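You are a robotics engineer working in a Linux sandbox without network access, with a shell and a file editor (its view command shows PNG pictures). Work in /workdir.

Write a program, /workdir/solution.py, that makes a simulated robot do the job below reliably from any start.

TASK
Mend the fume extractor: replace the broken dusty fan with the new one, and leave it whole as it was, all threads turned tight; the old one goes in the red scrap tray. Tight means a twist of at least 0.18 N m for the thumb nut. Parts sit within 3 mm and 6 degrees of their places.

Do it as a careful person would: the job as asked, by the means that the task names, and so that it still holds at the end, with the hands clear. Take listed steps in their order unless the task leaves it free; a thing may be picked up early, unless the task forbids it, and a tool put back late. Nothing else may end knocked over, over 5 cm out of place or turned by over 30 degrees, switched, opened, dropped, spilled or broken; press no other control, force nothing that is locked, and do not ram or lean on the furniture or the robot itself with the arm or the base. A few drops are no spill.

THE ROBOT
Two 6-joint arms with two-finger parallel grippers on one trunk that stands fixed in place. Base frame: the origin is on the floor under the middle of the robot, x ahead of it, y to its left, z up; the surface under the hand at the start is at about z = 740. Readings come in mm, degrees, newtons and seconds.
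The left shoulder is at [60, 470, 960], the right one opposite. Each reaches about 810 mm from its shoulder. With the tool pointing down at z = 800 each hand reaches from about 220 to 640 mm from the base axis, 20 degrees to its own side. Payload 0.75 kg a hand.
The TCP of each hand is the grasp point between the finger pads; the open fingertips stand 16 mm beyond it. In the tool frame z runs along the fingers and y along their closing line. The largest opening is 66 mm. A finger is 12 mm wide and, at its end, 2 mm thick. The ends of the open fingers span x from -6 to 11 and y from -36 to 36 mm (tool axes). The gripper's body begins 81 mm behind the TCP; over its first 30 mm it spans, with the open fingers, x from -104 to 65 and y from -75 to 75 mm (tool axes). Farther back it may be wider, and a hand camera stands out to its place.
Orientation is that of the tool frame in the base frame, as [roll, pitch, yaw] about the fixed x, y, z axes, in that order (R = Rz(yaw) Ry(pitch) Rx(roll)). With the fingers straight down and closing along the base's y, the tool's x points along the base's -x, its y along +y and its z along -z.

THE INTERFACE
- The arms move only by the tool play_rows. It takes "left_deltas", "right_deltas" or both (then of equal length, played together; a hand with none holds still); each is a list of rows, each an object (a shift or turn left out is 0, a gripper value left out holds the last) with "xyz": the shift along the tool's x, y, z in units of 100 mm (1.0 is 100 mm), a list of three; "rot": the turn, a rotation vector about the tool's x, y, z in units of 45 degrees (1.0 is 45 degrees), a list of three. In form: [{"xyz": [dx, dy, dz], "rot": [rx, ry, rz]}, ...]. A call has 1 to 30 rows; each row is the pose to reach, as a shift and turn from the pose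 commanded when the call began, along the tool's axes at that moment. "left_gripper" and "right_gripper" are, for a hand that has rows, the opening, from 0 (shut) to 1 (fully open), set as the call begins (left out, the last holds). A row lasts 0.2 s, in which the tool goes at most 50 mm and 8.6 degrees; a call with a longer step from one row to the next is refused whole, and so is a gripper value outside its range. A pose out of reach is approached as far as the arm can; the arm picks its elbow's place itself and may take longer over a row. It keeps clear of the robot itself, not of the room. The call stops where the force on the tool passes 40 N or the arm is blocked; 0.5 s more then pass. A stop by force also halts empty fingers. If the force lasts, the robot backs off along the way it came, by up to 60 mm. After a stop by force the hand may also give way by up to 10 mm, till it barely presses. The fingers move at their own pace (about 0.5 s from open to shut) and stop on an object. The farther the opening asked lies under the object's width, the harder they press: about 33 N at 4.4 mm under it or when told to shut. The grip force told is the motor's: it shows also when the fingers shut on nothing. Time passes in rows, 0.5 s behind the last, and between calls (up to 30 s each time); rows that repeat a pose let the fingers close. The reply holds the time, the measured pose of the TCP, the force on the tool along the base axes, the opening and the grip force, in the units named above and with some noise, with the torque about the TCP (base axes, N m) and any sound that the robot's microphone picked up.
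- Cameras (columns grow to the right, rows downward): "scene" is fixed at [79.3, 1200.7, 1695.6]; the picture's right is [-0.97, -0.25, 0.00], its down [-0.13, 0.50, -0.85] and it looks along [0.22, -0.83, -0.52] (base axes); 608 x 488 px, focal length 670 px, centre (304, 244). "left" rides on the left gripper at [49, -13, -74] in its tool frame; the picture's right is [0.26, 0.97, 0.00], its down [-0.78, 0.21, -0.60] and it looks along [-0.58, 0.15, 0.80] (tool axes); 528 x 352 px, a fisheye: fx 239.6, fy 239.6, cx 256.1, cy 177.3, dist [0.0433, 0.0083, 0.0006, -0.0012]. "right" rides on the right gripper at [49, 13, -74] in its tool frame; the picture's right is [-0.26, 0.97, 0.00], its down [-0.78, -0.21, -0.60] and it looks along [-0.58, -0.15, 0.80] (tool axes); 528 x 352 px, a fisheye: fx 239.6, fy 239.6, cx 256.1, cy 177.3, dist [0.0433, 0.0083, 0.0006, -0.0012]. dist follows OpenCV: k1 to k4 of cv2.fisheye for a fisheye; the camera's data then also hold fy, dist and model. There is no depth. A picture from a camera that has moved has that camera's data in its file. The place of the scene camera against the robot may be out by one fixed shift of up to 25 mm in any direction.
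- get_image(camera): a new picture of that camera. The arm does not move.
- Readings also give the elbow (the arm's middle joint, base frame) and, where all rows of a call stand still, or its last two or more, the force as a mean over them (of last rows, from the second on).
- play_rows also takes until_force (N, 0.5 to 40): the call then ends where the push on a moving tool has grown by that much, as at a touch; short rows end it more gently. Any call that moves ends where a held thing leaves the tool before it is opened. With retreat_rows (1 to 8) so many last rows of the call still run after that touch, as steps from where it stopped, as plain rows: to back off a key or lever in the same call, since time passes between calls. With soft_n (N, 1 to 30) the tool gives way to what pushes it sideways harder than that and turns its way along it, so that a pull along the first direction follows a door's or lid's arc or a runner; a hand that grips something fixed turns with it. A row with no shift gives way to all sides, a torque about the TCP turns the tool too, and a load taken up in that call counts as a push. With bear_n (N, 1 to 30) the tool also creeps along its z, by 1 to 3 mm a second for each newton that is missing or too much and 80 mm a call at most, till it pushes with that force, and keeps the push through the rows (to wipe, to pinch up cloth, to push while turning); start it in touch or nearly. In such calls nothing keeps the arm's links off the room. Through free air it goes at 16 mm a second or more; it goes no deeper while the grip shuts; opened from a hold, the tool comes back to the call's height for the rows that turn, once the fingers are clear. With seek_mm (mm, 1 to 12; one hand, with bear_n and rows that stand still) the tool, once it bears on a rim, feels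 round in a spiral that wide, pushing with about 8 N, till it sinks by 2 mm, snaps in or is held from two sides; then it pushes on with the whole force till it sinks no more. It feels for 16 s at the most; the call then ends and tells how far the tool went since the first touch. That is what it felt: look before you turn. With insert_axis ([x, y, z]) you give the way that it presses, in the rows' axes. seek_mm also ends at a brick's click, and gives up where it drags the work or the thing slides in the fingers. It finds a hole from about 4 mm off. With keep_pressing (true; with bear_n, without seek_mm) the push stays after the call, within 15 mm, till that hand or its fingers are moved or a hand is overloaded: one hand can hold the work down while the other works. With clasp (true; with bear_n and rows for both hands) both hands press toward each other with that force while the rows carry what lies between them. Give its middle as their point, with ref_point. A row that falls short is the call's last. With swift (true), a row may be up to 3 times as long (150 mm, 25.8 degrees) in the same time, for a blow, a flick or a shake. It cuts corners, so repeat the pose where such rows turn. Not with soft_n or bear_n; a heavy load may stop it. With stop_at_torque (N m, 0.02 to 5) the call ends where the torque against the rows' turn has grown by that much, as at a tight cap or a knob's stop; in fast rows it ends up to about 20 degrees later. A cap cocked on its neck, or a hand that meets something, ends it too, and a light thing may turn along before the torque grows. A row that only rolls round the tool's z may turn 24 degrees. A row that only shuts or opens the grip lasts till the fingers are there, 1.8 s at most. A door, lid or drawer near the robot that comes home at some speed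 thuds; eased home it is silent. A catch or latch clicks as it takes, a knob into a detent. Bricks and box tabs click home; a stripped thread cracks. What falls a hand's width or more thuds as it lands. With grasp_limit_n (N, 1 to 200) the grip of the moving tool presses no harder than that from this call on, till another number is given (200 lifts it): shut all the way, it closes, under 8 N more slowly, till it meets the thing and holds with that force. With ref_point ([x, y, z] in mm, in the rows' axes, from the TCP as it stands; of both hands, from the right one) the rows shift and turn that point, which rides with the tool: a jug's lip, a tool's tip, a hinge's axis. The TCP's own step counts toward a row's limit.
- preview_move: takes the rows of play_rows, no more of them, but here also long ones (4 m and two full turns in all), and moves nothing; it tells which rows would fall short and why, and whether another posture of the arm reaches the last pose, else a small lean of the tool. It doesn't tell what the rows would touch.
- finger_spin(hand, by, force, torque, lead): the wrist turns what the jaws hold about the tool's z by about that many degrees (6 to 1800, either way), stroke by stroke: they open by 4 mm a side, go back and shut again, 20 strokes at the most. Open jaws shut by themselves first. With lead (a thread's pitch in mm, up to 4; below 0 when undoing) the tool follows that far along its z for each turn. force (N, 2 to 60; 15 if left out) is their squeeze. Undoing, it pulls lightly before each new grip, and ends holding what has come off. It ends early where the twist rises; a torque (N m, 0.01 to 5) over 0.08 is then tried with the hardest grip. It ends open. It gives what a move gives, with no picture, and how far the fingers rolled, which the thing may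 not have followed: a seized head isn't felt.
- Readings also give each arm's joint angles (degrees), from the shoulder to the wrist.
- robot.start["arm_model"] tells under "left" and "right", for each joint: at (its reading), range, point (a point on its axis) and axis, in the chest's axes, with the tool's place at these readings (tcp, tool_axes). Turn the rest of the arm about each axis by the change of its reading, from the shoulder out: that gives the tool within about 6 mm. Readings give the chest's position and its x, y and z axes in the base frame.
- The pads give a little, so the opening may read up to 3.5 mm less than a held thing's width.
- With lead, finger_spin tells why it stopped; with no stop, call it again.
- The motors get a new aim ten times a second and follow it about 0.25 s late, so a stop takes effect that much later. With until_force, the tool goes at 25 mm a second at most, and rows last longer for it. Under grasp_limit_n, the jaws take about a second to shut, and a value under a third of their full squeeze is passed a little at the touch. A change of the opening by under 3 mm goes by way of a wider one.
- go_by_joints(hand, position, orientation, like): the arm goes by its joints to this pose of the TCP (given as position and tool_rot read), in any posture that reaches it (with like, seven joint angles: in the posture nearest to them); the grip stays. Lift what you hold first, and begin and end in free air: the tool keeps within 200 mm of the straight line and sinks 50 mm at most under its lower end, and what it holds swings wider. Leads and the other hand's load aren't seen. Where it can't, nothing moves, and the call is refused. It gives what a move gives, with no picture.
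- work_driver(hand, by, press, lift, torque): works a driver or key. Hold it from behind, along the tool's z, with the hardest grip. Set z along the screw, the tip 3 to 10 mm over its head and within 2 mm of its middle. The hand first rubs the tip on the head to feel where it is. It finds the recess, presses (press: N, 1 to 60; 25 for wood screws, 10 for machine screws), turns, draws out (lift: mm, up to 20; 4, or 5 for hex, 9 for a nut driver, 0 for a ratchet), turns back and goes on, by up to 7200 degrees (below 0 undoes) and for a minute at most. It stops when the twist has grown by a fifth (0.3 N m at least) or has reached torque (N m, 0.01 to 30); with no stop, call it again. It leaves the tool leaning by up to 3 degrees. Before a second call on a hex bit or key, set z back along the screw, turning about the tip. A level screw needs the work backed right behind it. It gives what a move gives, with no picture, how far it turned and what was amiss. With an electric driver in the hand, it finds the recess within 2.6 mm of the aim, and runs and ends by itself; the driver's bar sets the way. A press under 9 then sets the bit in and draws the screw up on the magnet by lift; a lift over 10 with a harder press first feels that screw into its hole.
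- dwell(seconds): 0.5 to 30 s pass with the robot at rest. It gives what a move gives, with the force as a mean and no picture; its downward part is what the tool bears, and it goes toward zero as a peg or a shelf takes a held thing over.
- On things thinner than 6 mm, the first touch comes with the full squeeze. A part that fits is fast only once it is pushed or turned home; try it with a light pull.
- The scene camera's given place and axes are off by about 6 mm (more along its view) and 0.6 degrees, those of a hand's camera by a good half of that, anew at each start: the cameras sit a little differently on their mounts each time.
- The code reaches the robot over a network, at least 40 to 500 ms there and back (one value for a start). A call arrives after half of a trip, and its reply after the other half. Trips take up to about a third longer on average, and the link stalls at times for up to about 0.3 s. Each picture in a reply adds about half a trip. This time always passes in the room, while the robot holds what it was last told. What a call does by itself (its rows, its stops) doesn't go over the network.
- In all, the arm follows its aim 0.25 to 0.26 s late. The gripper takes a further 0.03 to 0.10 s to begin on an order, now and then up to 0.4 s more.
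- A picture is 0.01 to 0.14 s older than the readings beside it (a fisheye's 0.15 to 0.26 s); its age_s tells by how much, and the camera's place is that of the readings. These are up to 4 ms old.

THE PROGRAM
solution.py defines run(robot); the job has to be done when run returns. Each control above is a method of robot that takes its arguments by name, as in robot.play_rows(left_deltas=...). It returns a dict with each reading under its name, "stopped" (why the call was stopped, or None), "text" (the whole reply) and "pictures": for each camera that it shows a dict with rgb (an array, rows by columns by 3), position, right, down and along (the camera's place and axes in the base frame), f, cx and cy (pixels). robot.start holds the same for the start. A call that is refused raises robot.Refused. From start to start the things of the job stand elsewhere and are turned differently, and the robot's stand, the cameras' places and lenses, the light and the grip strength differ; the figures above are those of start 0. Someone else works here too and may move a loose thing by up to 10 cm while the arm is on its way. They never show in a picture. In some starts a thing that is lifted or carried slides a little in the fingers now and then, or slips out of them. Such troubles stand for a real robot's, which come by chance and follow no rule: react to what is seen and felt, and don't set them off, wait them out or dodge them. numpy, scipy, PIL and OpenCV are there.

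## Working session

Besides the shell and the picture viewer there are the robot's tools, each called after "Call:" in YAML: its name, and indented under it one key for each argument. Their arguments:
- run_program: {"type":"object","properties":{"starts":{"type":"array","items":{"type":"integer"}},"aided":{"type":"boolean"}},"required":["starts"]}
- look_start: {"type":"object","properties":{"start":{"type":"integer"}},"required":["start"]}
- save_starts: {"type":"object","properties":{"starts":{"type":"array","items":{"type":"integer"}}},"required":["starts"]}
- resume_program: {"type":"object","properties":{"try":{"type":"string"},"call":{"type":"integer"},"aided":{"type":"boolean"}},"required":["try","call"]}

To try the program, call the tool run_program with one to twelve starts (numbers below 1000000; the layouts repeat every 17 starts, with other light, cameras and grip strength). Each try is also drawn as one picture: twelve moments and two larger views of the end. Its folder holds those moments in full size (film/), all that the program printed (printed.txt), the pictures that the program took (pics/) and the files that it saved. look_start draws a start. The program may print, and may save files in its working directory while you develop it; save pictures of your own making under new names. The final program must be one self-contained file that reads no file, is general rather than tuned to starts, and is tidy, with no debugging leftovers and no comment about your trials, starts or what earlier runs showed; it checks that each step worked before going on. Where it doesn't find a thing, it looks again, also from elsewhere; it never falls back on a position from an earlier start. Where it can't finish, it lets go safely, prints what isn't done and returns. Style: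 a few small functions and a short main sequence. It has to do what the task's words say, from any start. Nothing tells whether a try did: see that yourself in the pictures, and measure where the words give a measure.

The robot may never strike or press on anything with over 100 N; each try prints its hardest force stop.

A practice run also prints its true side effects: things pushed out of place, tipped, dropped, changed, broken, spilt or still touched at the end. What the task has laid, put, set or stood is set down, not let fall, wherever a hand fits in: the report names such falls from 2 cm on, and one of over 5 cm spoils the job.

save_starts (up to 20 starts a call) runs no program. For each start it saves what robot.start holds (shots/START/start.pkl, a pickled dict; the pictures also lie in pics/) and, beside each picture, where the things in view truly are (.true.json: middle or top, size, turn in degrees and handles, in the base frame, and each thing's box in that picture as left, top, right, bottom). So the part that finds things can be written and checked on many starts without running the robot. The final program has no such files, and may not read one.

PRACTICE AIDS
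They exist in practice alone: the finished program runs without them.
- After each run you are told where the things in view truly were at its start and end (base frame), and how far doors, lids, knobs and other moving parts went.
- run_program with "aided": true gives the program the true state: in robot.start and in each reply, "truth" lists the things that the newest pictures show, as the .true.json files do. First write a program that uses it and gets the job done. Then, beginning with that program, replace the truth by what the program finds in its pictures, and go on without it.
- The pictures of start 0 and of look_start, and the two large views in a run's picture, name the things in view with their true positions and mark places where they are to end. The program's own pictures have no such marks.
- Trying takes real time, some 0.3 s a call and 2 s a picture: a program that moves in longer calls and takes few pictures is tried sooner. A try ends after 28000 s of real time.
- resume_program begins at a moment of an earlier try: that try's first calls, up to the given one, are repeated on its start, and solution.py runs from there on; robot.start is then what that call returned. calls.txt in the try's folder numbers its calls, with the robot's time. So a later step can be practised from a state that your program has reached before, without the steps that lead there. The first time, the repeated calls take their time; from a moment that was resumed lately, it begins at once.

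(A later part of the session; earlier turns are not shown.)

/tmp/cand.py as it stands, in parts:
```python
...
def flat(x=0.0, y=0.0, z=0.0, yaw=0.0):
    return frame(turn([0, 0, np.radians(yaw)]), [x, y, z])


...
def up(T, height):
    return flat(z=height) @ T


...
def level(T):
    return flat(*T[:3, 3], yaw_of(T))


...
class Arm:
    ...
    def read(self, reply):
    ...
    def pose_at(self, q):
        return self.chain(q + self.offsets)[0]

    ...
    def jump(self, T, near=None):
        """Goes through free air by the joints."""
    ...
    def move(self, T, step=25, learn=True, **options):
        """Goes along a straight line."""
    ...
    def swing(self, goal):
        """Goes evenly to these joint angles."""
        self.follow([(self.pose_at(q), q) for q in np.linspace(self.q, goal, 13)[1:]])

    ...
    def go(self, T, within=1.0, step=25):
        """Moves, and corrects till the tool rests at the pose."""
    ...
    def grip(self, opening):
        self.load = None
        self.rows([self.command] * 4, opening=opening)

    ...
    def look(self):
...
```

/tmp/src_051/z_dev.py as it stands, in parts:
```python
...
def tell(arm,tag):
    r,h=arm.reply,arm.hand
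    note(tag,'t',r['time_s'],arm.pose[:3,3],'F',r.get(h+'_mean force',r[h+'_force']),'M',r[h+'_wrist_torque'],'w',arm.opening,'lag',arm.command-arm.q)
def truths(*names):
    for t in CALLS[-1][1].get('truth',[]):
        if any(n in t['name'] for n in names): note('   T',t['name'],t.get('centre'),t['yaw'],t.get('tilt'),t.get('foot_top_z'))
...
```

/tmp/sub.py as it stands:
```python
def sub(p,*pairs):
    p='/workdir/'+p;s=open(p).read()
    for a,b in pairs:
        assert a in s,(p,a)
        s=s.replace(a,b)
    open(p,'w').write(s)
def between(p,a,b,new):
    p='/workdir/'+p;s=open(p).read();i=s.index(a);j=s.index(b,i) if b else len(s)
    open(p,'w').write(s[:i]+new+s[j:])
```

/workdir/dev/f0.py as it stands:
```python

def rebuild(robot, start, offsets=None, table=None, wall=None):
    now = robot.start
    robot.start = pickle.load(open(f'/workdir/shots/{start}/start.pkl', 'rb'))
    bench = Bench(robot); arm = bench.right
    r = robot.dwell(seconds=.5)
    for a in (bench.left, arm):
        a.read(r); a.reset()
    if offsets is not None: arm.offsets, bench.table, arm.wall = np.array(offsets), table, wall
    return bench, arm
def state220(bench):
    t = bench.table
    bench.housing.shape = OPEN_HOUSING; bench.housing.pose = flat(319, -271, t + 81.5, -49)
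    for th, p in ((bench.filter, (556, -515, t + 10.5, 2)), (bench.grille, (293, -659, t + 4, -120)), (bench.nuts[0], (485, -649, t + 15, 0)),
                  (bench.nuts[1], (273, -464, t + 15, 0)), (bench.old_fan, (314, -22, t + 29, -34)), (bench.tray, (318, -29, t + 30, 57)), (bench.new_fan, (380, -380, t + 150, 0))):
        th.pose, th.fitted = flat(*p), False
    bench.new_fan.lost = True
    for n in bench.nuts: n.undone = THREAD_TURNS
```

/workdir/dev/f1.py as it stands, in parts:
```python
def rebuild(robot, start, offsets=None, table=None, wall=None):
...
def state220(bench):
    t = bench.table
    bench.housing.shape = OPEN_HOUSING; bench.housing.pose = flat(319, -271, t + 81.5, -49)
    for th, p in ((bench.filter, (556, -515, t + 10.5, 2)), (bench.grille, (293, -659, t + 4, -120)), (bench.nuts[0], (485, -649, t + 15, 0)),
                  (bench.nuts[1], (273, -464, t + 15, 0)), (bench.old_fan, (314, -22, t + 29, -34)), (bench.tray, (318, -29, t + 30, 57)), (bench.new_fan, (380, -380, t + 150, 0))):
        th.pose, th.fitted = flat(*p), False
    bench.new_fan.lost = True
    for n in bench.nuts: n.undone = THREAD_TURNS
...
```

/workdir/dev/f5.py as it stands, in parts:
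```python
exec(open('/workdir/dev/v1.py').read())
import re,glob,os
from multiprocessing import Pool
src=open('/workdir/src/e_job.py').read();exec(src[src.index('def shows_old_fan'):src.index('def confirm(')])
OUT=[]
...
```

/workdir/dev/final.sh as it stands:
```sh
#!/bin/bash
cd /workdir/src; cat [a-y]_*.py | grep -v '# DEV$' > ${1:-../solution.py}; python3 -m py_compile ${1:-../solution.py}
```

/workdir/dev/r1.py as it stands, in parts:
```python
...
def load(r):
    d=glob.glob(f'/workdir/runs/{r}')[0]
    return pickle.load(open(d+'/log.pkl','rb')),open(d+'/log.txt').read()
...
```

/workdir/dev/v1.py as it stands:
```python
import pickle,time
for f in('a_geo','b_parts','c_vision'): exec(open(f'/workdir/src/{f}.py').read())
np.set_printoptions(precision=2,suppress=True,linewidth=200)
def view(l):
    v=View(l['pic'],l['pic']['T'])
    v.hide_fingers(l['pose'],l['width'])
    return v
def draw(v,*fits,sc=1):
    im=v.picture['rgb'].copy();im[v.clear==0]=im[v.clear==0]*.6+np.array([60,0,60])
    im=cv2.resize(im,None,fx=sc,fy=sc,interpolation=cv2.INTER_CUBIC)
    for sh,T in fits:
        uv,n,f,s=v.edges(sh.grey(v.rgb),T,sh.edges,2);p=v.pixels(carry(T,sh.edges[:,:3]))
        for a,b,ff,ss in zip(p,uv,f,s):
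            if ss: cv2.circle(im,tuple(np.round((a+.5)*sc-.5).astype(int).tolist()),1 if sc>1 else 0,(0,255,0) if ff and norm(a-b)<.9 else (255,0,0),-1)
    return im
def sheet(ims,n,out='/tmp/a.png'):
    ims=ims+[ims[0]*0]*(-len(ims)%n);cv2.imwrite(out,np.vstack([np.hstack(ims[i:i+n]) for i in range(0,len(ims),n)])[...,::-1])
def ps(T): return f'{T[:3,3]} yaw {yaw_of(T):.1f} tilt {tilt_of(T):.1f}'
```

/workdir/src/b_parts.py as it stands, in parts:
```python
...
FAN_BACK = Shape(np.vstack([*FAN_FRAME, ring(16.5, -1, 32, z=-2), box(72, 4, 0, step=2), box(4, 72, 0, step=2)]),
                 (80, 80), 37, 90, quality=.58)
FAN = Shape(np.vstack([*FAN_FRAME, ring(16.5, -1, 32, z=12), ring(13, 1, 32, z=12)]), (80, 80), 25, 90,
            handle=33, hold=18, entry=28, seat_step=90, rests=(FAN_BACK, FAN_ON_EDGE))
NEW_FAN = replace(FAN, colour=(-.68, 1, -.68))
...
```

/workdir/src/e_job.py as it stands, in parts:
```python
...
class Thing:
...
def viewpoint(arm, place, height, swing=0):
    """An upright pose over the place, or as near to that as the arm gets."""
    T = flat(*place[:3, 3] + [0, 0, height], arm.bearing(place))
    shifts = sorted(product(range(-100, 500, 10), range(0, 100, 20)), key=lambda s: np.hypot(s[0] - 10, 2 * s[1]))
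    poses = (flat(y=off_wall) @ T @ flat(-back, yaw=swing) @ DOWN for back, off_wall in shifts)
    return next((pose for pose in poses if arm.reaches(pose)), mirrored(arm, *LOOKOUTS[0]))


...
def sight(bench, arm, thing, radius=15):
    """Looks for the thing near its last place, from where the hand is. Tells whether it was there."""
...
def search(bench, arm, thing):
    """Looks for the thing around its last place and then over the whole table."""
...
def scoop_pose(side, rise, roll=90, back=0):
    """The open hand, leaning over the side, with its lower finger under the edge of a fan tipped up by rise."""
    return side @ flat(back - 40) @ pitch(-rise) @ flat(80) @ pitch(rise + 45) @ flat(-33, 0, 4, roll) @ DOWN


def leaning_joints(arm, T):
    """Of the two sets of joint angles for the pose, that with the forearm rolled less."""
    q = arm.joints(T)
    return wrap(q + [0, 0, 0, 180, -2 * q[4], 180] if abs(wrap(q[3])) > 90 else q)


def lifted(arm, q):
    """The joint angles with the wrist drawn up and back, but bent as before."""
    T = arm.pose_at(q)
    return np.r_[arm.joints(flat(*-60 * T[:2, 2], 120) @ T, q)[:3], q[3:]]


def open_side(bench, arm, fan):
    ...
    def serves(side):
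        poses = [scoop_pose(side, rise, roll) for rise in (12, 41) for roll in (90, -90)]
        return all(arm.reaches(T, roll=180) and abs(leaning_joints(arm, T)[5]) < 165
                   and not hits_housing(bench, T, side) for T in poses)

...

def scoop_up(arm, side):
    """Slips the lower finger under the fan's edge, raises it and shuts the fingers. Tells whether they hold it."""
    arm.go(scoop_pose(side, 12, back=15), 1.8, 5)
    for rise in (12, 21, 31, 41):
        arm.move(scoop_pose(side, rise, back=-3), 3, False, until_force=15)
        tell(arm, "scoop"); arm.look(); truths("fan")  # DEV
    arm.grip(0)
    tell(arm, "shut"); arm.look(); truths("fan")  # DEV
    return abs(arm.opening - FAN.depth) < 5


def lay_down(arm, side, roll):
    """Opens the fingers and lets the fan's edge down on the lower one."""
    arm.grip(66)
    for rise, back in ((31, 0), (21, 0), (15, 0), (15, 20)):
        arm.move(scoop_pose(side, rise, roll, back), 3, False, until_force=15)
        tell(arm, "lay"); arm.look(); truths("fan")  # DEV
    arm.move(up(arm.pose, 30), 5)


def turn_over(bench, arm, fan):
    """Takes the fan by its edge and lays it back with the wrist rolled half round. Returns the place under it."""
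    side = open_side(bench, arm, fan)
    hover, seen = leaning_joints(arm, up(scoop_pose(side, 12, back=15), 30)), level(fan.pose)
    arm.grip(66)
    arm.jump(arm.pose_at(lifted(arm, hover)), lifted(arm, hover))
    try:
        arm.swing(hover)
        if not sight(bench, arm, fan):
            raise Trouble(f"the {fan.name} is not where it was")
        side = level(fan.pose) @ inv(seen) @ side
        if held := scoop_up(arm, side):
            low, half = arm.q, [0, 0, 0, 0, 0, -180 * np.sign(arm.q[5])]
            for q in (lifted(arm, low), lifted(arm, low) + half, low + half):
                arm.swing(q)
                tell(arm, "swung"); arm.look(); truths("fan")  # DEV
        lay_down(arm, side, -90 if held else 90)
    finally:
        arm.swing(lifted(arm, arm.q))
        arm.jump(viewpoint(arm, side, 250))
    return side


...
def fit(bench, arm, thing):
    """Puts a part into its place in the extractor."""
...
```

```bash
cd /workdir; cat runs/059_start220/log.txt | grep -v 'broken dusty' | cut -c1-170 | head -90; cp /tmp/cand.py solution.py
```

```text
[0] mount right [-1.    0.2   1.79] 0.86
[0] mount left [-6.22 -2.76  2.48] 0.99
[6]   see new fan [ 318.43 -272.9   851.68] -0 1 0.17; [ 320.   -268.63  773.61] -1 2 0.14;
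[9]   see new fan [ 516.28 -467.87  757.38] 5 8 0.37; [ 319.  -271.   778.4] 0 0 0.00;
[12]   see new fan [ 514.45 -241.33  751.54] -7 7 0.26; [ 323.95 -266.12  846.02] -7 1 0.18;
[15]   see new fan [ 319.16 -270.96  846.59] -2 6 0.18; [ 337.87 -260.84  773.86] 2 7 0.17;
[18]   see new fan [ 313.22 -281.86  859.8 ] -1 7 0.19; [ 316.18 -273.84  782.48] 1 10 0.16;
[21]   see new fan [ 426.95 -657.83  762.02] -0 2 0.20; [ 324.41 -270.88  778.89] -5 1 0.10;
[24]   see new fan [346.79 260.18 770.01] 3 6 0.27; [345.01 235.26 776.85] 0 8 0.23;
[27]   see new fan [305.36 252.2  763.37] -2 14 0.33; [311.9  -20.11 764.9 ] -4 10 0.27;
[30]   see new fan [ 512.15 -429.2   783.84] 5 3 0.79; [ 527.74 -429.49  759.87] 6 5 0.59;
[33]   see new fan [ 515.65 -431.35  779.39] 5 1 0.72; [ 515.61 -431.36  779.47] 5 2 0.71;
[36]   see new fan [ 517.11 -429.86  776.97] 5 0 0.75; [ 516.91 -429.86  777.28] 5 0 0.75;
[54] sides (5, False, np.float64(0.0)) (95, True, np.float64(0.0)) (-175, True, np.float64(26.1310068623117)) (-85, True, np.float64(0.0))
[59]   see new fan [ 518.38 -428.02  777.24] 5 1 0.68; [ 518.49 -428.16  777.08] 5 1 0.68;
[62] scoop t 1034.40 [ 505.   -428.53  782.57] F [-4.2, -1.2, 1.5] M [0.02, -0.08, 0.0] w 65.80 lag [ 0.03 -0.21 -0.58 -0.23 -0.26  0.15]
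[64]    T new fan [526.0, -430.0, 759.0] -176.00 180 [740.0, 777.0]
[65] scoop t 1037.50 [ 503.8  -428.56  787.08] F [-1.6, 0.2, -3.9] M [0.02, -0.1, -0.04] w 65.80 lag [-0.1  -2.23 -0.44  0.1  -0.24 -0.28]
[67]    T new fan [527.0, -430.0, 759.0] -175.00 177 [739.0, 780.0]
[68] scoop t 1041.00 [ 513.36 -430.51  803.07] F [-1.8, -1.0, -3.9] M [0.01, -0.08, 0.0] w 65.80 lag [-0.05 -1.97 -0.55 -1.52 -0.35  1.21]
[70]    T new fan [538.0, -428.0, 764.0] -173.00 159 [729.0, 800.0]
[71] scoop t 1044.20 [ 521.31 -428.92  813.43] F [-0.2, -0.8, -3.9] M [-0.04, -0.07, 0.02] w 65.80 lag [-0.04 -2.15 -0.71 -1.09  0.17  0.88]
[73]    T new fan [545.0, -426.0, 769.0] -173.00 152 [729.0, 808.0]
[74] shut t 1047.10 [ 522.2  -427.21  814.53] F [-1.03, -0.03, -3.26] M [0.02, -0.1, -0.04] w 0.10 lag [-0.11 -2.06 -0.48  0.17 -0.15 -0.18]
[76]    T new fan [563.0, -426.0, 758.0] -175.00 180 [740.0, 777.0]
[78] lay t 1052.70 [ 509.34 -429.89  806.47] F [1.5, -1.3, 2.7] M [-0.03, 0.11, 0.02] w 66.20 lag [ 0.06 -0.15 -0.02 -0.04  0.02  0.04]
[80]    T new fan [563.0, -426.0, 758.0] -175.00 180 [740.0, 777.0]
[81] lay t 1055.60 [ 503.07 -428.46  793.8 ] F [2.5, 1.0, 2.0] M [-0.03, 0.12, -0.01] w 66.20 lag [ 0.09 -0.08  0.19  0.03 -0.66 -0.09]
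[83]    T new fan [563.0, -426.0, 758.0] -175.00 180 [740.0, 777.0]
[84] lay t 1058.10 [ 501.09 -429.04  786.87] F [1.3, 0.2, 1.1] M [0.0, 0.13, 0.06] w 66.20 lag [-0.09  0.02  0.19  0.37 -0.57 -0.23]
[86]    T new fan [563.0, -426.0, 758.0] -175.00 180 [740.0, 777.0]
[87] lay t 1061.60 [ 479.74 -432.87  783.48] F [3.1, 0.0, -3.0] M [-0.01, 0.11, 0.0] w 66.20 lag [-0.07 -1.68  0.12 -0.64 -0.43  0.27]
[89]    T new fan [563.0, -426.0, 758.0] -175.00 180 [740.0, 777.0]
[94]   see new fan [ 583.15 -421.94  750.27] -175 4 0.28;
[97]   see new fan [ 511.47 -469.25  768.69] -171 5 0.17;
[100]   see new fan [ 511.15 -240.13  764.61] -171 4 0.17;
[103]   see new fan [ 329.8  -499.56  767.01] -168 2 0.06;
[106]   see new fan [ 421.74 -658.36  759.61] -170 9 0.11;
[109]   see new fan [ 334.27 -260.21  783.37] -174 9 0.17;
[112]   see new fan [347.95 263.47 758.79] -179 17 0.29; [345.22 234.59 774.61] -179 7 0.26;
[116]   see new fan [306.39 258.48 760.11] 177 17 0.36; [312.16 -20.37 762.91] -178 11 0.22;
[119]   see new fan [ 536.18 -468.58  839.6 ] -176 2 0.71; [ 545.62 -528.48  792.36] -178 4 0.69;
[122]   see new fan [ 543.09 -492.07  833.79] -178 3 0.78; [ 535.19 -492.15  832.84] -178 3 0.71;
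[125]   see new fan [ 539.78 -476.55  841.55] -178 2 0.68; [ 521.75 -477.21  841.15] -178 4 0.68;
[128]   face [ 540.26 -489.04  841.55] yaw -87.8 tilt 0.0 0.19 0.18
[131]   face [ 539.3  -464.06  841.55] yaw 92.2 tilt 0.0 0.19 0.21
[134]   see new fan [ 576.46 -423.21  765.51] -173 13 0.31;
[137]   see new fan [ 518.74 -472.    745.3 ] -174 6 0.15;
[140]   see new fan [ 508.61 -238.37  774.74] -178 6 0.15;
[143]   see new fan [ 328.21 -500.52  764.67] -170 3 0.05;
[146]   see new fan [ 418.47 -656.59  769.6 ] -170 5 0.11;
[149]   see new fan [ 336.92 -260.99  776.66] -176 10 0.16;
[152]   see new fan [346.22 257.42 765.32] -178 9 0.26; [344.64 246.23 774.37] -180 10 0.25;
[156]   see new fan [311.24 -20.5  765.27] -178 9 0.23; [321.86 322.09 755.71] 171 7 0.23;
[161]   see new fan [ 582.98 -422.36  749.49] -176 4 0.32;
[164]   see new fan [ 513.74 -471.18  760.29] -173 5 0.18;
[167]   see new fan [ 511.71 -237.87  768.41] -179 3 0.19;
[170]   see new fan [ 329.58 -502.11  767.59] -168 6 0.05;
[173]   see new fan [ 419.44 -656.59  766.63] -169 7 0.12;
[176]   see new fan [ 335.73 -260.07  779.48] -174 8 0.15;
[179]   see new fan [346.51 255.98 766.7 ] -178 10 0.25; [346.39 245.79 768.07] -180 14 0.24;
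[183]   see new fan [193.75 288.72 761.8 ] -130 11 0.25; [312.34 -20.04 764.34] -179 8 0.22;
[186]   see new fan [ 564.61 -426.07  776.19] -175 1 0.81; [ 568.43 -425.78  774.82] -175 8 0.61;
[189]   see new fan [ 563.46 -425.43  780.34] -175 0 0.79; [ 563.46 -425.43  780.34] -175 0 0.79;
[192]   see new fan [ 565.12 -425.6   776.52] -175 0 0.76; [ 565.12 -425.6   776.52] -175 0 0.76;
[210] sides (-175, True, np.float64(45.3627986907959)) (-85, True, np.float64(0.0)) (5, False, np.float64(0.0)) (95, True, np.float64(0.0))
[215]   see new fan [ 567.01 -424.28  776.48] -175 0 0.71; [ 566.98 -424.27  776.5 ] -175 0 0.70;
[217] scoop t 1295.00 [ 551.93 -425.3   781.64] F [-4.7, -0.7, 1.8] M [-0.03, -0.05, 0.01] w 66.20 lag [ 0.34 -0.41 -0.66  1.12  0.18 -1.12]
[219]    T new fan [571.0, -425.0, 759.0] -175.00 180 [740.0, 777.0]
[220] scoop t 1298.10 [ 551.94 -424.22  784.85] F [-1.2, -0.8, -3.2] M [-0.02, -0.12, 0.03] w 66.20 lag [ 0.16 -2.34 -0.72  0.53  0.1  -0.4 ]
[222]    T new fan [573.0, -425.0, 759.0] -175.00 177 [739.0, 780.0]
[223] scoop t 1301.70 [ 558.1  -426.66  797.8 ] F [-1.0, -0.2, -3.2] M [0.0, -0.06, 0.01] w 66.20 lag [-0.05 -2.19 -0.78  0.61 -0.1  -0.69]
[225]    T new fan [580.0, -425.0, 762.0] -173.00 164 [733.0, 792.0]
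[226] scoop t 1305.30 [ 566.06 -422.59  808.16] F [-1.4, -0.1, -3.4] M [-0.02, -0.12, 0.02] w 66.20 lag [-0.02 -2.29 -0.8  -2.05  0.04  1.81]
[228]    T new fan [588.0, -423.0, 764.0] -175.00 153 [729.0, 799.0]
[229] shut t 1308.20 [ 567.15 -421.98  809.97] F [-0.71, 0.0, -2.54] M [0.04, -0.05, 0.02] w 0.20 lag [-0.06 -2.16 -0.65 -1.76 -0.04  1.57]
[231]    T new fan [629.0, -424.0, 758.0] -174.00 180 [740.0, 777.0]
[233] lay t 1313.10 [ 559.27 -426.26  805.93] F [3.0, 0.3, -1.8] M [-0.03, 0.13, -0.02] w 66.10 lag [-0.18 -1.46  0.08 -0.59 -0.13  0.68]
[235]    T new fan [629.0, -424.0, 758.0] -174.00 180 [740.0, 777.0]
[236] lay t 1316.30 [ 553.79 -423.42  796.09] F [2.1, -1.2, 1.9] M [-0.01, 0.13, 0.03] w 66.10 lag [ 0.07 -0.15  0.2  -0.35 -0.5   0.17]
[238]    T new fan [629.0, -424.0, 758.0] -174.00 180 [740.0, 777.0]
[239] lay t 1319.00 [ 551.14 -429.04  787.35] F [0.6, 0.0, 2.1] M [-0.02, 0.1, -0.02] w 66.10 lag [ 0.   -0.2   0.13 -0.3  -0.47  0.16]
[241]    T new fan [629.0, -424.0, 758.0] -174.00 180 [740.0, 777.0]
[242] lay t 1322.50 [ 529.58 -425.62  779.55] F [3.3, 0.4, -2.9] M [-0.02, 0.12, 0.01] w 66.10 lag [-0.03 -2.31  0.4  -0.9  -0.29  0.62]
[244]    T new fan [629.0, -424.0, 758.0] -174.00 180 [740.0, 777.0]
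[249]   see new fan [ 624.66 -421.36  770.16] -170 13 0.32;
[252]   see new fan [ 514.49 -471.8   751.66] -172 6 0.16;
[255]   see new fan [ 507.91 -240.21  771.59] -173 8 0.17;
[258]   see new fan [ 327.94 -500.26  771.77] -167 7 0.07;
[261]   see new fan [ 422.02 -659.49  759.6 ] -171 8 0.12;
```

```bash
cd /workdir; cmp solution.py /tmp/cand.py && echo "solution = candidate"; python3 - <<'E'
exec(open('/workdir/dev/v1.py').read())
ims=[]
for d,cs in (('059',(64,70,73,76)),('059',(219,225,228,231)),('057',(41,47,50,53))):
  L={l['call']:l for l in pickle.load(open(f'/workdir/runs/{d}_start220/log.pkl','rb'))}
  for c in cs:
    im=cv2.resize(L[c]['pic']['rgb'][30:250,120:400],(400,314),interpolation=cv2.INTER_CUBIC);im=np.uint8(255*(im/255)**.6);cv2.putText(im,f'{d} {c}',(5,20),0,.6,(255,255,0),2);ims.append(im)
sheet(ims,4)
E
```

```text
solution = candidate
```

View /tmp/a.png

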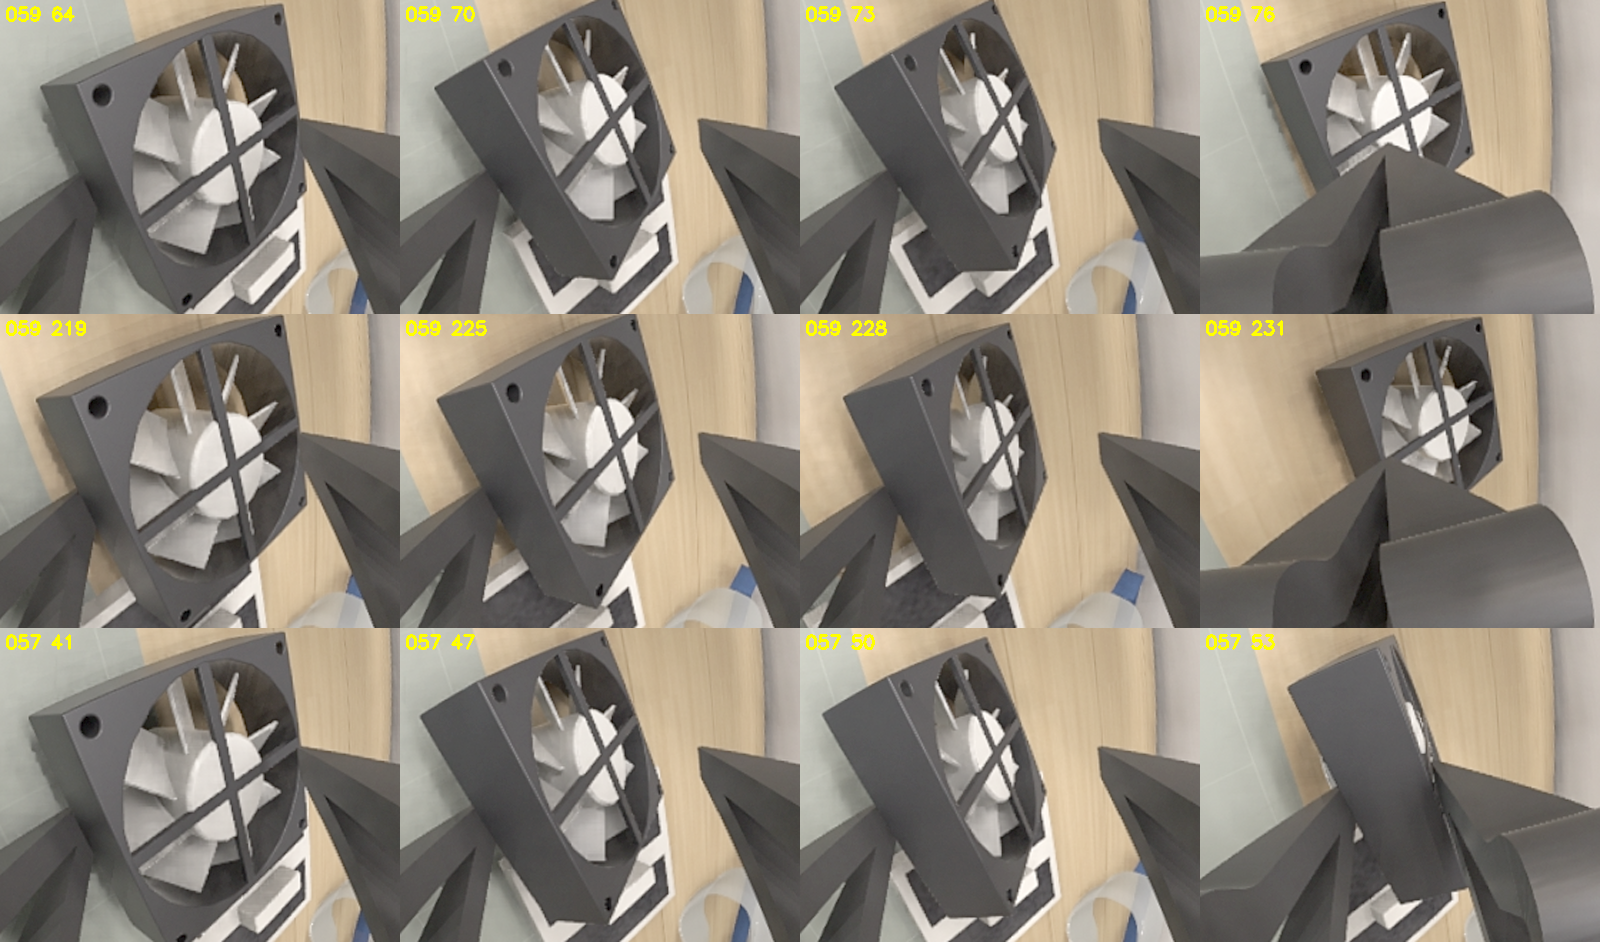

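```bash
cd /workdir; python3 - <<'E'
exec(open('/tmp/sub.py').read())
between('src/e_job.py','def scoop_up(','def lay_down(','''def scoop_start(side):
    return scoop_pose(side, 7, back=2) @ flat(z=-42)


def scoop_up(arm, side):
    """Slips the lower finger under the fan's edge down to the table, raises it and shuts. Tells whether it holds."""
    arm.go(scoop_start(side), 1.8, 5)
    arm.move(scoop_pose(side, 7, back=2), 3, False, until_force=15)
    tell(arm, "down"); arm.look(); truths("fan")  # DEV
    for rise in (21, 31, 43):
        arm.move(scoop_pose(side, rise, back=-2), 3, False)
        tell(arm, "scoop")  # DEV
    arm.look(); truths("fan")  # DEV
    arm.grip(0)
    tell(arm, "shut"); arm.look(); truths("fan")  # DEV
    return abs(arm.opening - FAN.depth) < 5


''')
sub('src/e_job.py',('leaning_joints(arm, up(scoop_pose(side, 12, back=15), 30))','leaning_joints(arm, scoop_start(side))'),
('for rise in (12, 41) for roll','for rise in (7, 43) for roll'),
('tell(arm, "lay"); arm.look(); truths("fan")','tell(arm, "lay")'),('tell(arm, "swung"); arm.look(); truths("fan")','tell(arm, "swung")'))
E
cat dev/f0.py > dev/f1.py; cat >> dev/f1.py <<'E'
def trial(robot):
    bench, arm = rebuild(robot, 220, [.128,-.066,-.23,-.211,-.174,.531], 739.9, -832.); state220(bench)
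    back = Thing('new fan', FAN_BACK, pose=flat(517, -430, bench.table + 37, 5))
    side = flat(517, -430, bench.table, 185)
    arm.jump(viewpoint(arm, side, 250))
    hover = leaning_joints(arm, scoop_start(side))
    arm.grip(66); arm.jump(arm.pose_at(lifted(arm, hover)), lifted(arm, hover)); arm.swing(hover)
    for i in range(3):
        seen = level(back.pose)
        if not sight(bench, arm, back, 40): print('unseen'); break
        side = level(back.pose) @ inv(seen) @ side
        print('dry', scoop_up(arm, side), COUNT)
        lay_down(arm, side, 90)
    arm.swing(lifted(arm, arm.q)); arm.jump(viewpoint(arm, side, 250))
    fan = bench.new_fan
    try:
        fallen = Thing(fan.name, FAN_BACK, pose=fan.pose); search(bench, arm, fallen)
        fan.pose = turn_over(bench, arm, fallen); arm.look(); truths('fan')
        fan.shape = replace(NEW_FAN, rests=())
        fit(bench, arm, fan); print('fitted', COUNT)
    except bench.failures as t:
        print('failed', t, COUNT)
    arm.look(); truths('fan')
E
dev/mk.sh f1.py
```

```text
(no output)
```

Call:
resume_program:
  try: "052_start220"
  call: 556
  aided: true

```text
start 220: the program ran to its end; ended at 1194 s after 174 calls; force stops 0; side effects: none; picture: runs/060_start220/film.png
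truly, at the start (base frame, mm): extractor housing middle [320.0, -270.0, 789.0], turned -48.0 degrees; new fan middle [400.0, -507.0, 758.0], turned -71.0 degrees; carbon filter middle [320.0, -270.0, 805.0], turned -48.0 degrees; extractor grille middle [320.0, -270.0, 828.0], turned -48.0 degrees; thumb nut middle [278.0, -224.0, 829.0], turned -48.0 degrees; thumb nut middle [361.0, -316.0, 829.0], turned -48.0 degrees; scrap top [318.0, -29.0, 744.0], turned 57.0 degrees; yellow plug middle [334.0, 410.0, 746.0], turned -90.0 degrees; wiring chart middle [644.0, 590.0, 906.0], turned -90.0 degrees; green plug middle [334.0, 296.0, 746.0], turned -90.0 degrees
truly, at the end (base frame, mm): extractor housing middle [319.0, -271.0, 789.0], turned -49.0 degrees; new fan middle [319.0, -270.0, 772.0], turned -139.0 degrees; carbon filter middle [556.0, -515.0, 752.0], turned 2.0 degrees; extractor grille middle [293.0, -659.0, 750.0], turned -120.0 degrees; thumb nut middle [485.0, -649.0, 747.0], turned -123.0 degrees; thumb nut middle [273.0, -464.0, 747.0], turned -60.0 degrees; broken dusty fan middle [314.0, -22.0, 762.0], turned -34.0 degrees; scrap top [318.0, -29.0, 744.0], turned 57.0 degrees; red scrap tray middle [318.0, -29.0, 755.0], turned 57.0 degrees; yellow plug middle [334.0, 410.0, 746.0], turned -90.0 degrees; leaflet middle [627.0, -133.0, 873.0], turned -96.0 degrees; green plug middle [334.0, 296.0, 746.0], turned -90.0 degrees; wiring chart middle [644.0, 590.0, 906.0], turned -90.0 degrees
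dry True [21]
dry True [41]
dry True [62]
fitted [172]
```

```bash
cd /workdir; cat runs/060_start220/log.txt | grep -v 'broken dusty' | cut -c1-170 | head -100; dev/final.sh; awk 'length>120{print FILENAME": "FNR}' solution.py
```

```text
[0] mount right [-1.    0.2   1.79] 0.86
[0] mount left [-6.22 -2.76  2.48] 0.99
[9]   see new fan [ 519.4  -428.73  776.23] 6 0 0.72; [ 519.36 -428.7   776.27] 6 0 0.72;
[10]   >> play_rows ["stopped in row 16 (right hand): the force on the tool changed by as much as was asked; the commanded pose now lies on the row's line, as far along a
[11] down t 940.30 [ 496.51 -430.62  777.02] F [-5.2, -0.3, 4.5] M [-0.04, 0.3, -0.07] w 65.50 lag [ 0.07 -1.24 -0.32  0.28  0.01 -0.28]
[13]    T new fan [516.0, -430.0, 758.0] -175.00 180 [740.0, 777.0]
[14] scoop t 943.60 [ 507.46 -430.55  795.12] F [-1.9, 0.6, -3.7] M [0.01, -0.13, -0.01] w 65.80 lag [-0.02 -2.12 -0.72  0.23  0.17 -0.31]
[15] scoop t 945.40 [ 513.21 -429.68  808.18] F [-1.8, -0.3, -3.0] M [0.02, -0.1, -0.02] w 65.80 lag [ 0.13 -2.02 -0.84 -0.3   0.28  0.24]
[16] scoop t 947.30 [ 522.67 -428.8   819.95] F [-0.1, 0.2, -3.5] M [0.02, -0.11, 0.02] w 65.80 lag [ 0.11 -2.23 -0.91 -0.83  0.45  0.75]
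[18]    T new fan [537.0, -427.0, 775.0] -175.00 141 [731.0, 819.0]
[19] shut t 950.20 [ 523.56 -427.19  821.46] F [-0.61, -0.05, -0.85] M [0.05, -0.07, -0.02] w 24.90 lag [ 0.01 -2.08 -0.67  0.17  0.07 -0.3 ]
[21]    T new fan [550.0, -424.0, 782.0] -176.00 133 [738.0, 826.0]
[23] lay t 955.80 [ 512.53 -431.99  807.68] F [0.9, 0.2, 1.5] M [0.0, 0.1, -0.01] w 65.80 lag [ 0.05 -0.11  0.26 -0.83 -0.44  0.64]
[24] lay t 957.80 [ 505.06 -429.04  794.51] F [1.8, 0.2, 1.4] M [-0.01, 0.12, -0.03] w 65.80 lag [-0.04 -0.14 -0.02 -0.45 -0.02  0.24]
[25] lay t 959.10 [ 502.79 -430.74  785.87] F [1.3, 0.1, 1.9] M [-0.02, 0.11, 0.01] w 65.80 lag [-0.16 -0.21  0.18 -0.43 -0.45  0.15]
[26] lay t 961.80 [ 485.49 -432.45  789.42] F [3.3, 0.7, -3.4] M [-0.03, 0.12, -0.04] w 65.80 lag [-0.01 -1.93  0.42  0.42 -0.56 -0.43]
[29]   see new fan [ 544.46 -420.68  776.09] 9 0 0.74; [ 543.71 -415.79  775.99] 9 0 0.39;
[31] down t 970.80 [ 523.62 -424.65  777.2 ] F [-10.5, -1.1, 9.9] M [-0.1, 0.47, 0.0] w 65.80 lag [ 0.39  0.23 -0.98  1.17 -0.1  -1.19]
[33]    T new fan [541.0, -423.0, 758.0] -171.00 180 [740.0, 777.0]
[34] scoop t 974.10 [ 532.66 -422.35  792.98] F [-1.5, -0.7, -4.5] M [0.02, -0.08, -0.04] w 65.80 lag [ 0.22 -2.27 -0.75  0.58  0.39 -0.54]
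[35] scoop t 975.90 [ 538.61 -421.65  805.73] F [-1.3, -0.4, -3.3] M [0.03, -0.09, 0.01] w 65.70 lag [ 0.26 -2.2  -0.73  0.94  0.21 -0.87]
[36] scoop t 977.90 [ 547.75 -419.83  817.99] F [-1.1, 0.2, -3.2] M [0.06, -0.08, -0.01] w 65.70 lag [ 0.21 -2.29 -0.91  0.59  0.47 -0.56]
[38]    T new fan [561.0, -420.0, 771.0] -172.00 140 [731.0, 810.0]
[39] shut t 980.60 [ 548.75 -419.84  819.6 ] F [0.01, -0.73, -0.72] M [0.02, -0.02, 0.03] w 25.00 lag [ 0.11 -2.14 -0.75 -0.53  0.21  0.52]
[41]    T new fan [571.0, -418.0, 778.0] -171.00 124 [734.0, 821.0]
[43] lay t 986.20 [ 535.72 -421.86  805.12] F [1.2, 0.3, 2.0] M [-0.04, 0.09, 0.01] w 65.70 lag [-0.09 -0.31  0.01  0.43  0.16 -0.54]
[44] lay t 988.00 [ 529.77 -422.76  792.36] F [2.3, 1.1, 2.0] M [-0.03, 0.14, 0.0] w 65.70 lag [-0.03 -0.27  0.31  1.19 -0.65 -1.2 ]
[45] lay t 989.40 [ 526.91 -423.76  784.33] F [1.3, -0.5, 1.7] M [-0.05, 0.12, 0.03] w 65.70 lag [-0.08 -0.28  0.11 -0.5  -0.3   0.27]
[46] lay t 991.90 [ 508.43 -426.7   786.07] F [3.4, 1.5, -3.3] M [-0.03, 0.12, -0.05] w 65.70 lag [-0.26 -1.94  0.4  -0.51 -0.93  0.11]
[49]   see new fan [ 553.71 -418.83  775.99] 9 0 0.72; [ 556.33 -423.88  773.5 ] 10 1 0.46;
[51]   >> play_rows ["stopped in row 16 (right hand): the force on the tool changed by as much as was asked; the commanded pose now lies on the row's line, as far along a
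[52] down t 1001.90 [ 532.81 -423.14  777.24] F [0.9, -0.3, -0.6] M [-0.05, 0.09, 0.0] w 66.00 lag [-0.14 -1.04 -0.29 -0.54 -0.14  0.41]
[54]    T new fan [550.0, -420.0, 758.0] -171.00 180 [740.0, 777.0]
[55] scoop t 1005.20 [ 542.15 -421.04  792.81] F [-1.2, -0.3, -3.0] M [-0.02, -0.09, 0.01] w 66.00 lag [ 0.13 -2.24 -0.71  0.37  0.16 -0.16]
[56] scoop t 1007.00 [ 547.01 -420.85  804.76] F [-1.3, -1.8, -3.0] M [0.04, -0.12, 0.03] w 66.00 lag [ 0.15 -2.18 -0.95 -0.23  0.23  0.16]
[57] scoop t 1009.10 [ 557.45 -419.52  817.72] F [0.0, -1.9, -3.3] M [0.05, -0.12, 0.0] w 66.00 lag [ 0.18 -2.27 -0.79  0.08  0.07 -0.12]
[59]    T new fan [572.0, -417.0, 770.0] -172.00 141 [731.0, 809.0]
[60] shut t 1012.00 [ 558.94 -419.32  819.53] F [0.46, -0.42, -0.49] M [-0.05, 0.15, -0.01] w 24.50 lag [ 0.18 -2.18 -0.61  0.09  0.11 -0.01]
[62]    T new fan [583.0, -415.0, 778.0] -172.00 128 [735.0, 821.0]
[64] lay t 1017.80 [ 544.82 -420.26  804.96] F [0.7, 0.8, 1.8] M [-0.01, -0.08, 0.04] w 65.80 lag [-0.13 -0.23  0.07 -1.42 -0.17  1.36]
[65] lay t 1019.50 [ 539.07 -421.45  792.9 ] F [0.8, 0.7, 1.0] M [-0.03, 0.14, -0.01] w 65.80 lag [-0.13 -0.15  0.25  0.   -0.58  0.05]
[66] lay t 1020.90 [ 536.29 -422.75  785.27] F [1.8, 0.1, 1.6] M [-0.05, 0.12, 0.01] w 65.80 lag [-0.03 -0.06  0.18  0.06 -0.59 -0.  ]
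[67] lay t 1023.50 [ 516.72 -425.18  785.2 ] F [4.1, 0.5, -3.1] M [-0.06, 0.1, 0.02] w 65.80 lag [-0.05 -1.98  0.29  0.53 -0.77 -0.33]
[73]   see new fan [ 562.94 -417.63  779.76] 7 1 0.73; [ 564.44 -417.52  779.58] 7 3 0.60;
[76]   see new fan [ 565.2  -418.87  779.51] 8 1 0.73; [ 565.2  -418.89  779.55] 8 1 0.73;
[79]   see new fan [ 566.57 -418.    776.62] 7 0 0.76; [ 566.48 -417.98  776.79] 7 0 0.75;
[97] sides (7, False, np.float64(0.0)) (97, True, np.float64(0.0)) (-173, True, np.float64(48.599998474121094)) (-83, True, np.float64(0.0))
[102]   see new fan [ 568.34 -416.49  776.24] 8 0 0.72; [ 568.42 -416.53  776.15] 8 0 0.72;
[104] down t 1083.80 [ 546.8  -418.33  777.  ] F [-7.9, -1.2, 7.4] M [-0.06, 0.33, -0.03] w 65.70 lag [ 0.2   0.16 -0.85  0.91 -0.43 -0.9 ]
[106]    T new fan [565.0, -418.0, 758.0] -173.00 180 [740.0, 777.0]
[107] scoop t 1087.10 [ 552.89 -417.05  784.04] F [-1.6, -1.1, -3.7] M [0.03, -0.1, -0.04] w 65.80 lag [-0.04 -2.36 -0.78 -0.53  0.39  0.34]
[108] scoop t 1089.70 [ 559.45 -417.76  796.79] F [-1.1, -1.3, -3.9] M [0.02, -0.07, 0.04] w 65.80 lag [-0.15 -2.25 -0.55 -0.06 -0.35  0.24]
[109] scoop t 1092.30 [ 569.41 -418.37  809.36] F [-0.8, -0.9, -3.7] M [0.06, -0.09, 0.03] w 65.80 lag [-0.07 -2.28 -0.6  -2.25 -0.42  2.  ]
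[111]    T new fan [582.0, -417.0, 767.0] -170.00 146 [730.0, 805.0]
[112] shut t 1095.20 [ 570.98 -417.75  811.37] F [0.8, -0.12, -0.54] M [-0.06, 0.13, 0.03] w 24.70 lag [-0.02 -2.21 -0.51 -0.67 -0.05  0.4 ]
[114]    T new fan [595.0, -416.0, 775.0] -172.00 134 [734.0, 817.0]
[115] swung t 1099.50 [ 566.27 -419.83  969.74] F [3.9, 0.4, -2.4] M [0.0, -0.02, -0.03] w 24.10 lag [-0.2  -2.26  0.07 -0.17 -0.21  0.27]
[116] swung t 1105.10 [ 565.19 -421.95  968.53] F [2.9, 0.0, -2.9] M [0.02, -0.04, 0.01] w 24.10 lag [-0.07 -2.2  -0.08 -0.58 -0.18  0.59]
[117] swung t 1108.30 [ 571.08 -416.67  813.08] F [-3.3, -0.8, 2.8] M [0.07, 0.06, 0.04] w 24.10 lag [ 0.02 -0.06 -0.9  -2.35  0.23  2.15]
[119] lay t 1112.50 [ 562.51 -417.57  807.34] F [3.2, 0.9, 0.1] M [-0.03, 0.11, 0.02] w 65.90 lag [-0.2  -1.27  0.25 -1.16 -0.34  1.22]
[120] lay t 1114.70 [ 556.24 -418.65  795.48] F [2.1, 0.7, 1.5] M [-0.02, 0.12, 0.0] w 65.90 lag [ 0.   -0.24  0.14  0.89 -0.21 -0.64]
[121] lay t 1116.20 [ 553.17 -417.04  787.06] F [0.7, 1.2, 2.4] M [-0.01, 0.09, -0.02] w 65.90 lag [-0.04 -0.28  0.06 -0.83 -0.13  0.6 ]
[122] lay t 1118.80 [ 530.64 -421.67  779.05] F [3.8, 0.7, -2.3] M [-0.01, 0.11, -0.03] w 65.90 lag [-0.17 -2.16  0.04 -0.1  -0.02  0.05]
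[127]    T new fan [604.0, -416.0, 758.0] -177.00 0 [740.0, 777.0]
[129]   see new fan [ 604.46 -416.35  766.68] -177 1 0.78; [ 603.03 -416.3   769.48] -176 1 0.68;
[133]   see new fan [ 603.41 -417.44  771.2 ] -177 2 0.66; [ 603.41 -417.44  771.2 ] -177 2 0.66;
[136]   see new fan [ 605.93 -415.64  765.14] -177 1 0.73; [ 605.96 -415.64  765.09] -177 1 0.72;
[139]   see new fan [ 605.78 -415.71  765.18] -177 1 0.78; [ 605.75 -415.71  765.23] -177 1 0.78;
[142]   see extractor [ 320.93 -270.99  821.47] -49 0 0.94; [ 320.93 -270.99  821.47] -49 0 0.94;
[142] plan new fan 597 0 roll 32.45 26.11 [ 320.93 -270.99  778.47] yaw -138.8 tilt 0.0
[143] plan new fan 597 0 roll 32.45 26.11 [ 320.93 -270.99  778.47] yaw -138.8 tilt 0.0
[147]   see new fan [ 606.46 -415.98  765.06] -177 0 0.72; [ 606.46 -415.98  765.06] -177 0 0.72;
[148]   grip at [-1.04  0.02  0.07] [ 0.14 -0.22  0.11 -0.09 -0.34  0.16]
[154]   see extractor [ 319.5  -271.    822.21] -49 1 0.97; [ 319.5  -271.01  822.22] -49 1 0.97;
[158]   held [  1.11  -0.02 -21.12] yaw -152.5 tilt 0.7 0.71
[162]   go 4 0.73 [0.69 0.12 1.17] 0.70
[168]   held [  1.29  -0.05 -21.44] yaw -152.3 tilt 1.3 0.68
[168] lowered new fan [-1.1  -0.14  0.05] yaw 0.1 tilt 0.7
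[172]   see new fan [ 321.57 -270.32  777.94] -139 0 0.80; [ 321.57 -270.32  777.94] -139 0 0.80;
[172] placed new fan [-0.93 -0.08 -0.52] yaw -0.1 tilt 0.0
[174]    T new fan [319.0, -270.0, 772.0] -139.00 0 [754.0, 791.0]
[174] cpu 17.98
```

```bash
cd /workdir; cp solution.py /tmp/final_061.py; wc -l solution.py; python3 -m py_compile solution.py && echo ok; grep -n "DEV\|truth\|open(" solution.py | head; ls | tail -30; cat /tmp/ends.py
```

```text
1471 solution.py
ok
__pycache__
dev
mont.py
pics
runs
shots
show.py
solution.py
src
start0
tile.py
import sys,glob,os,re
from PIL import Image,ImageDraw
ds=sorted(glob.glob(f'runs/{sys.argv[1]}_*'),key=lambda d:int(d.split('start')[1]))
W,H=400,267
im=Image.new('RGB',(4*W,H*((len(ds)+3)//4)))
for i,d in enumerate(ds):
    p=sorted(glob.glob(d+'/pics/*_right.png'),key=lambda f:int(os.path.basename(f).split('_')[0]))[-1]
    t=Image.open(p).convert('RGB').resize((W,H)); ImageDraw.Draw(t).text((4,4),d.split('_')[1]+' '+os.path.basename(p),fill=(255,255,0))
    im.paste(t,(i%4*W,i//4*H))
im.save('/tmp/ends.png')
```

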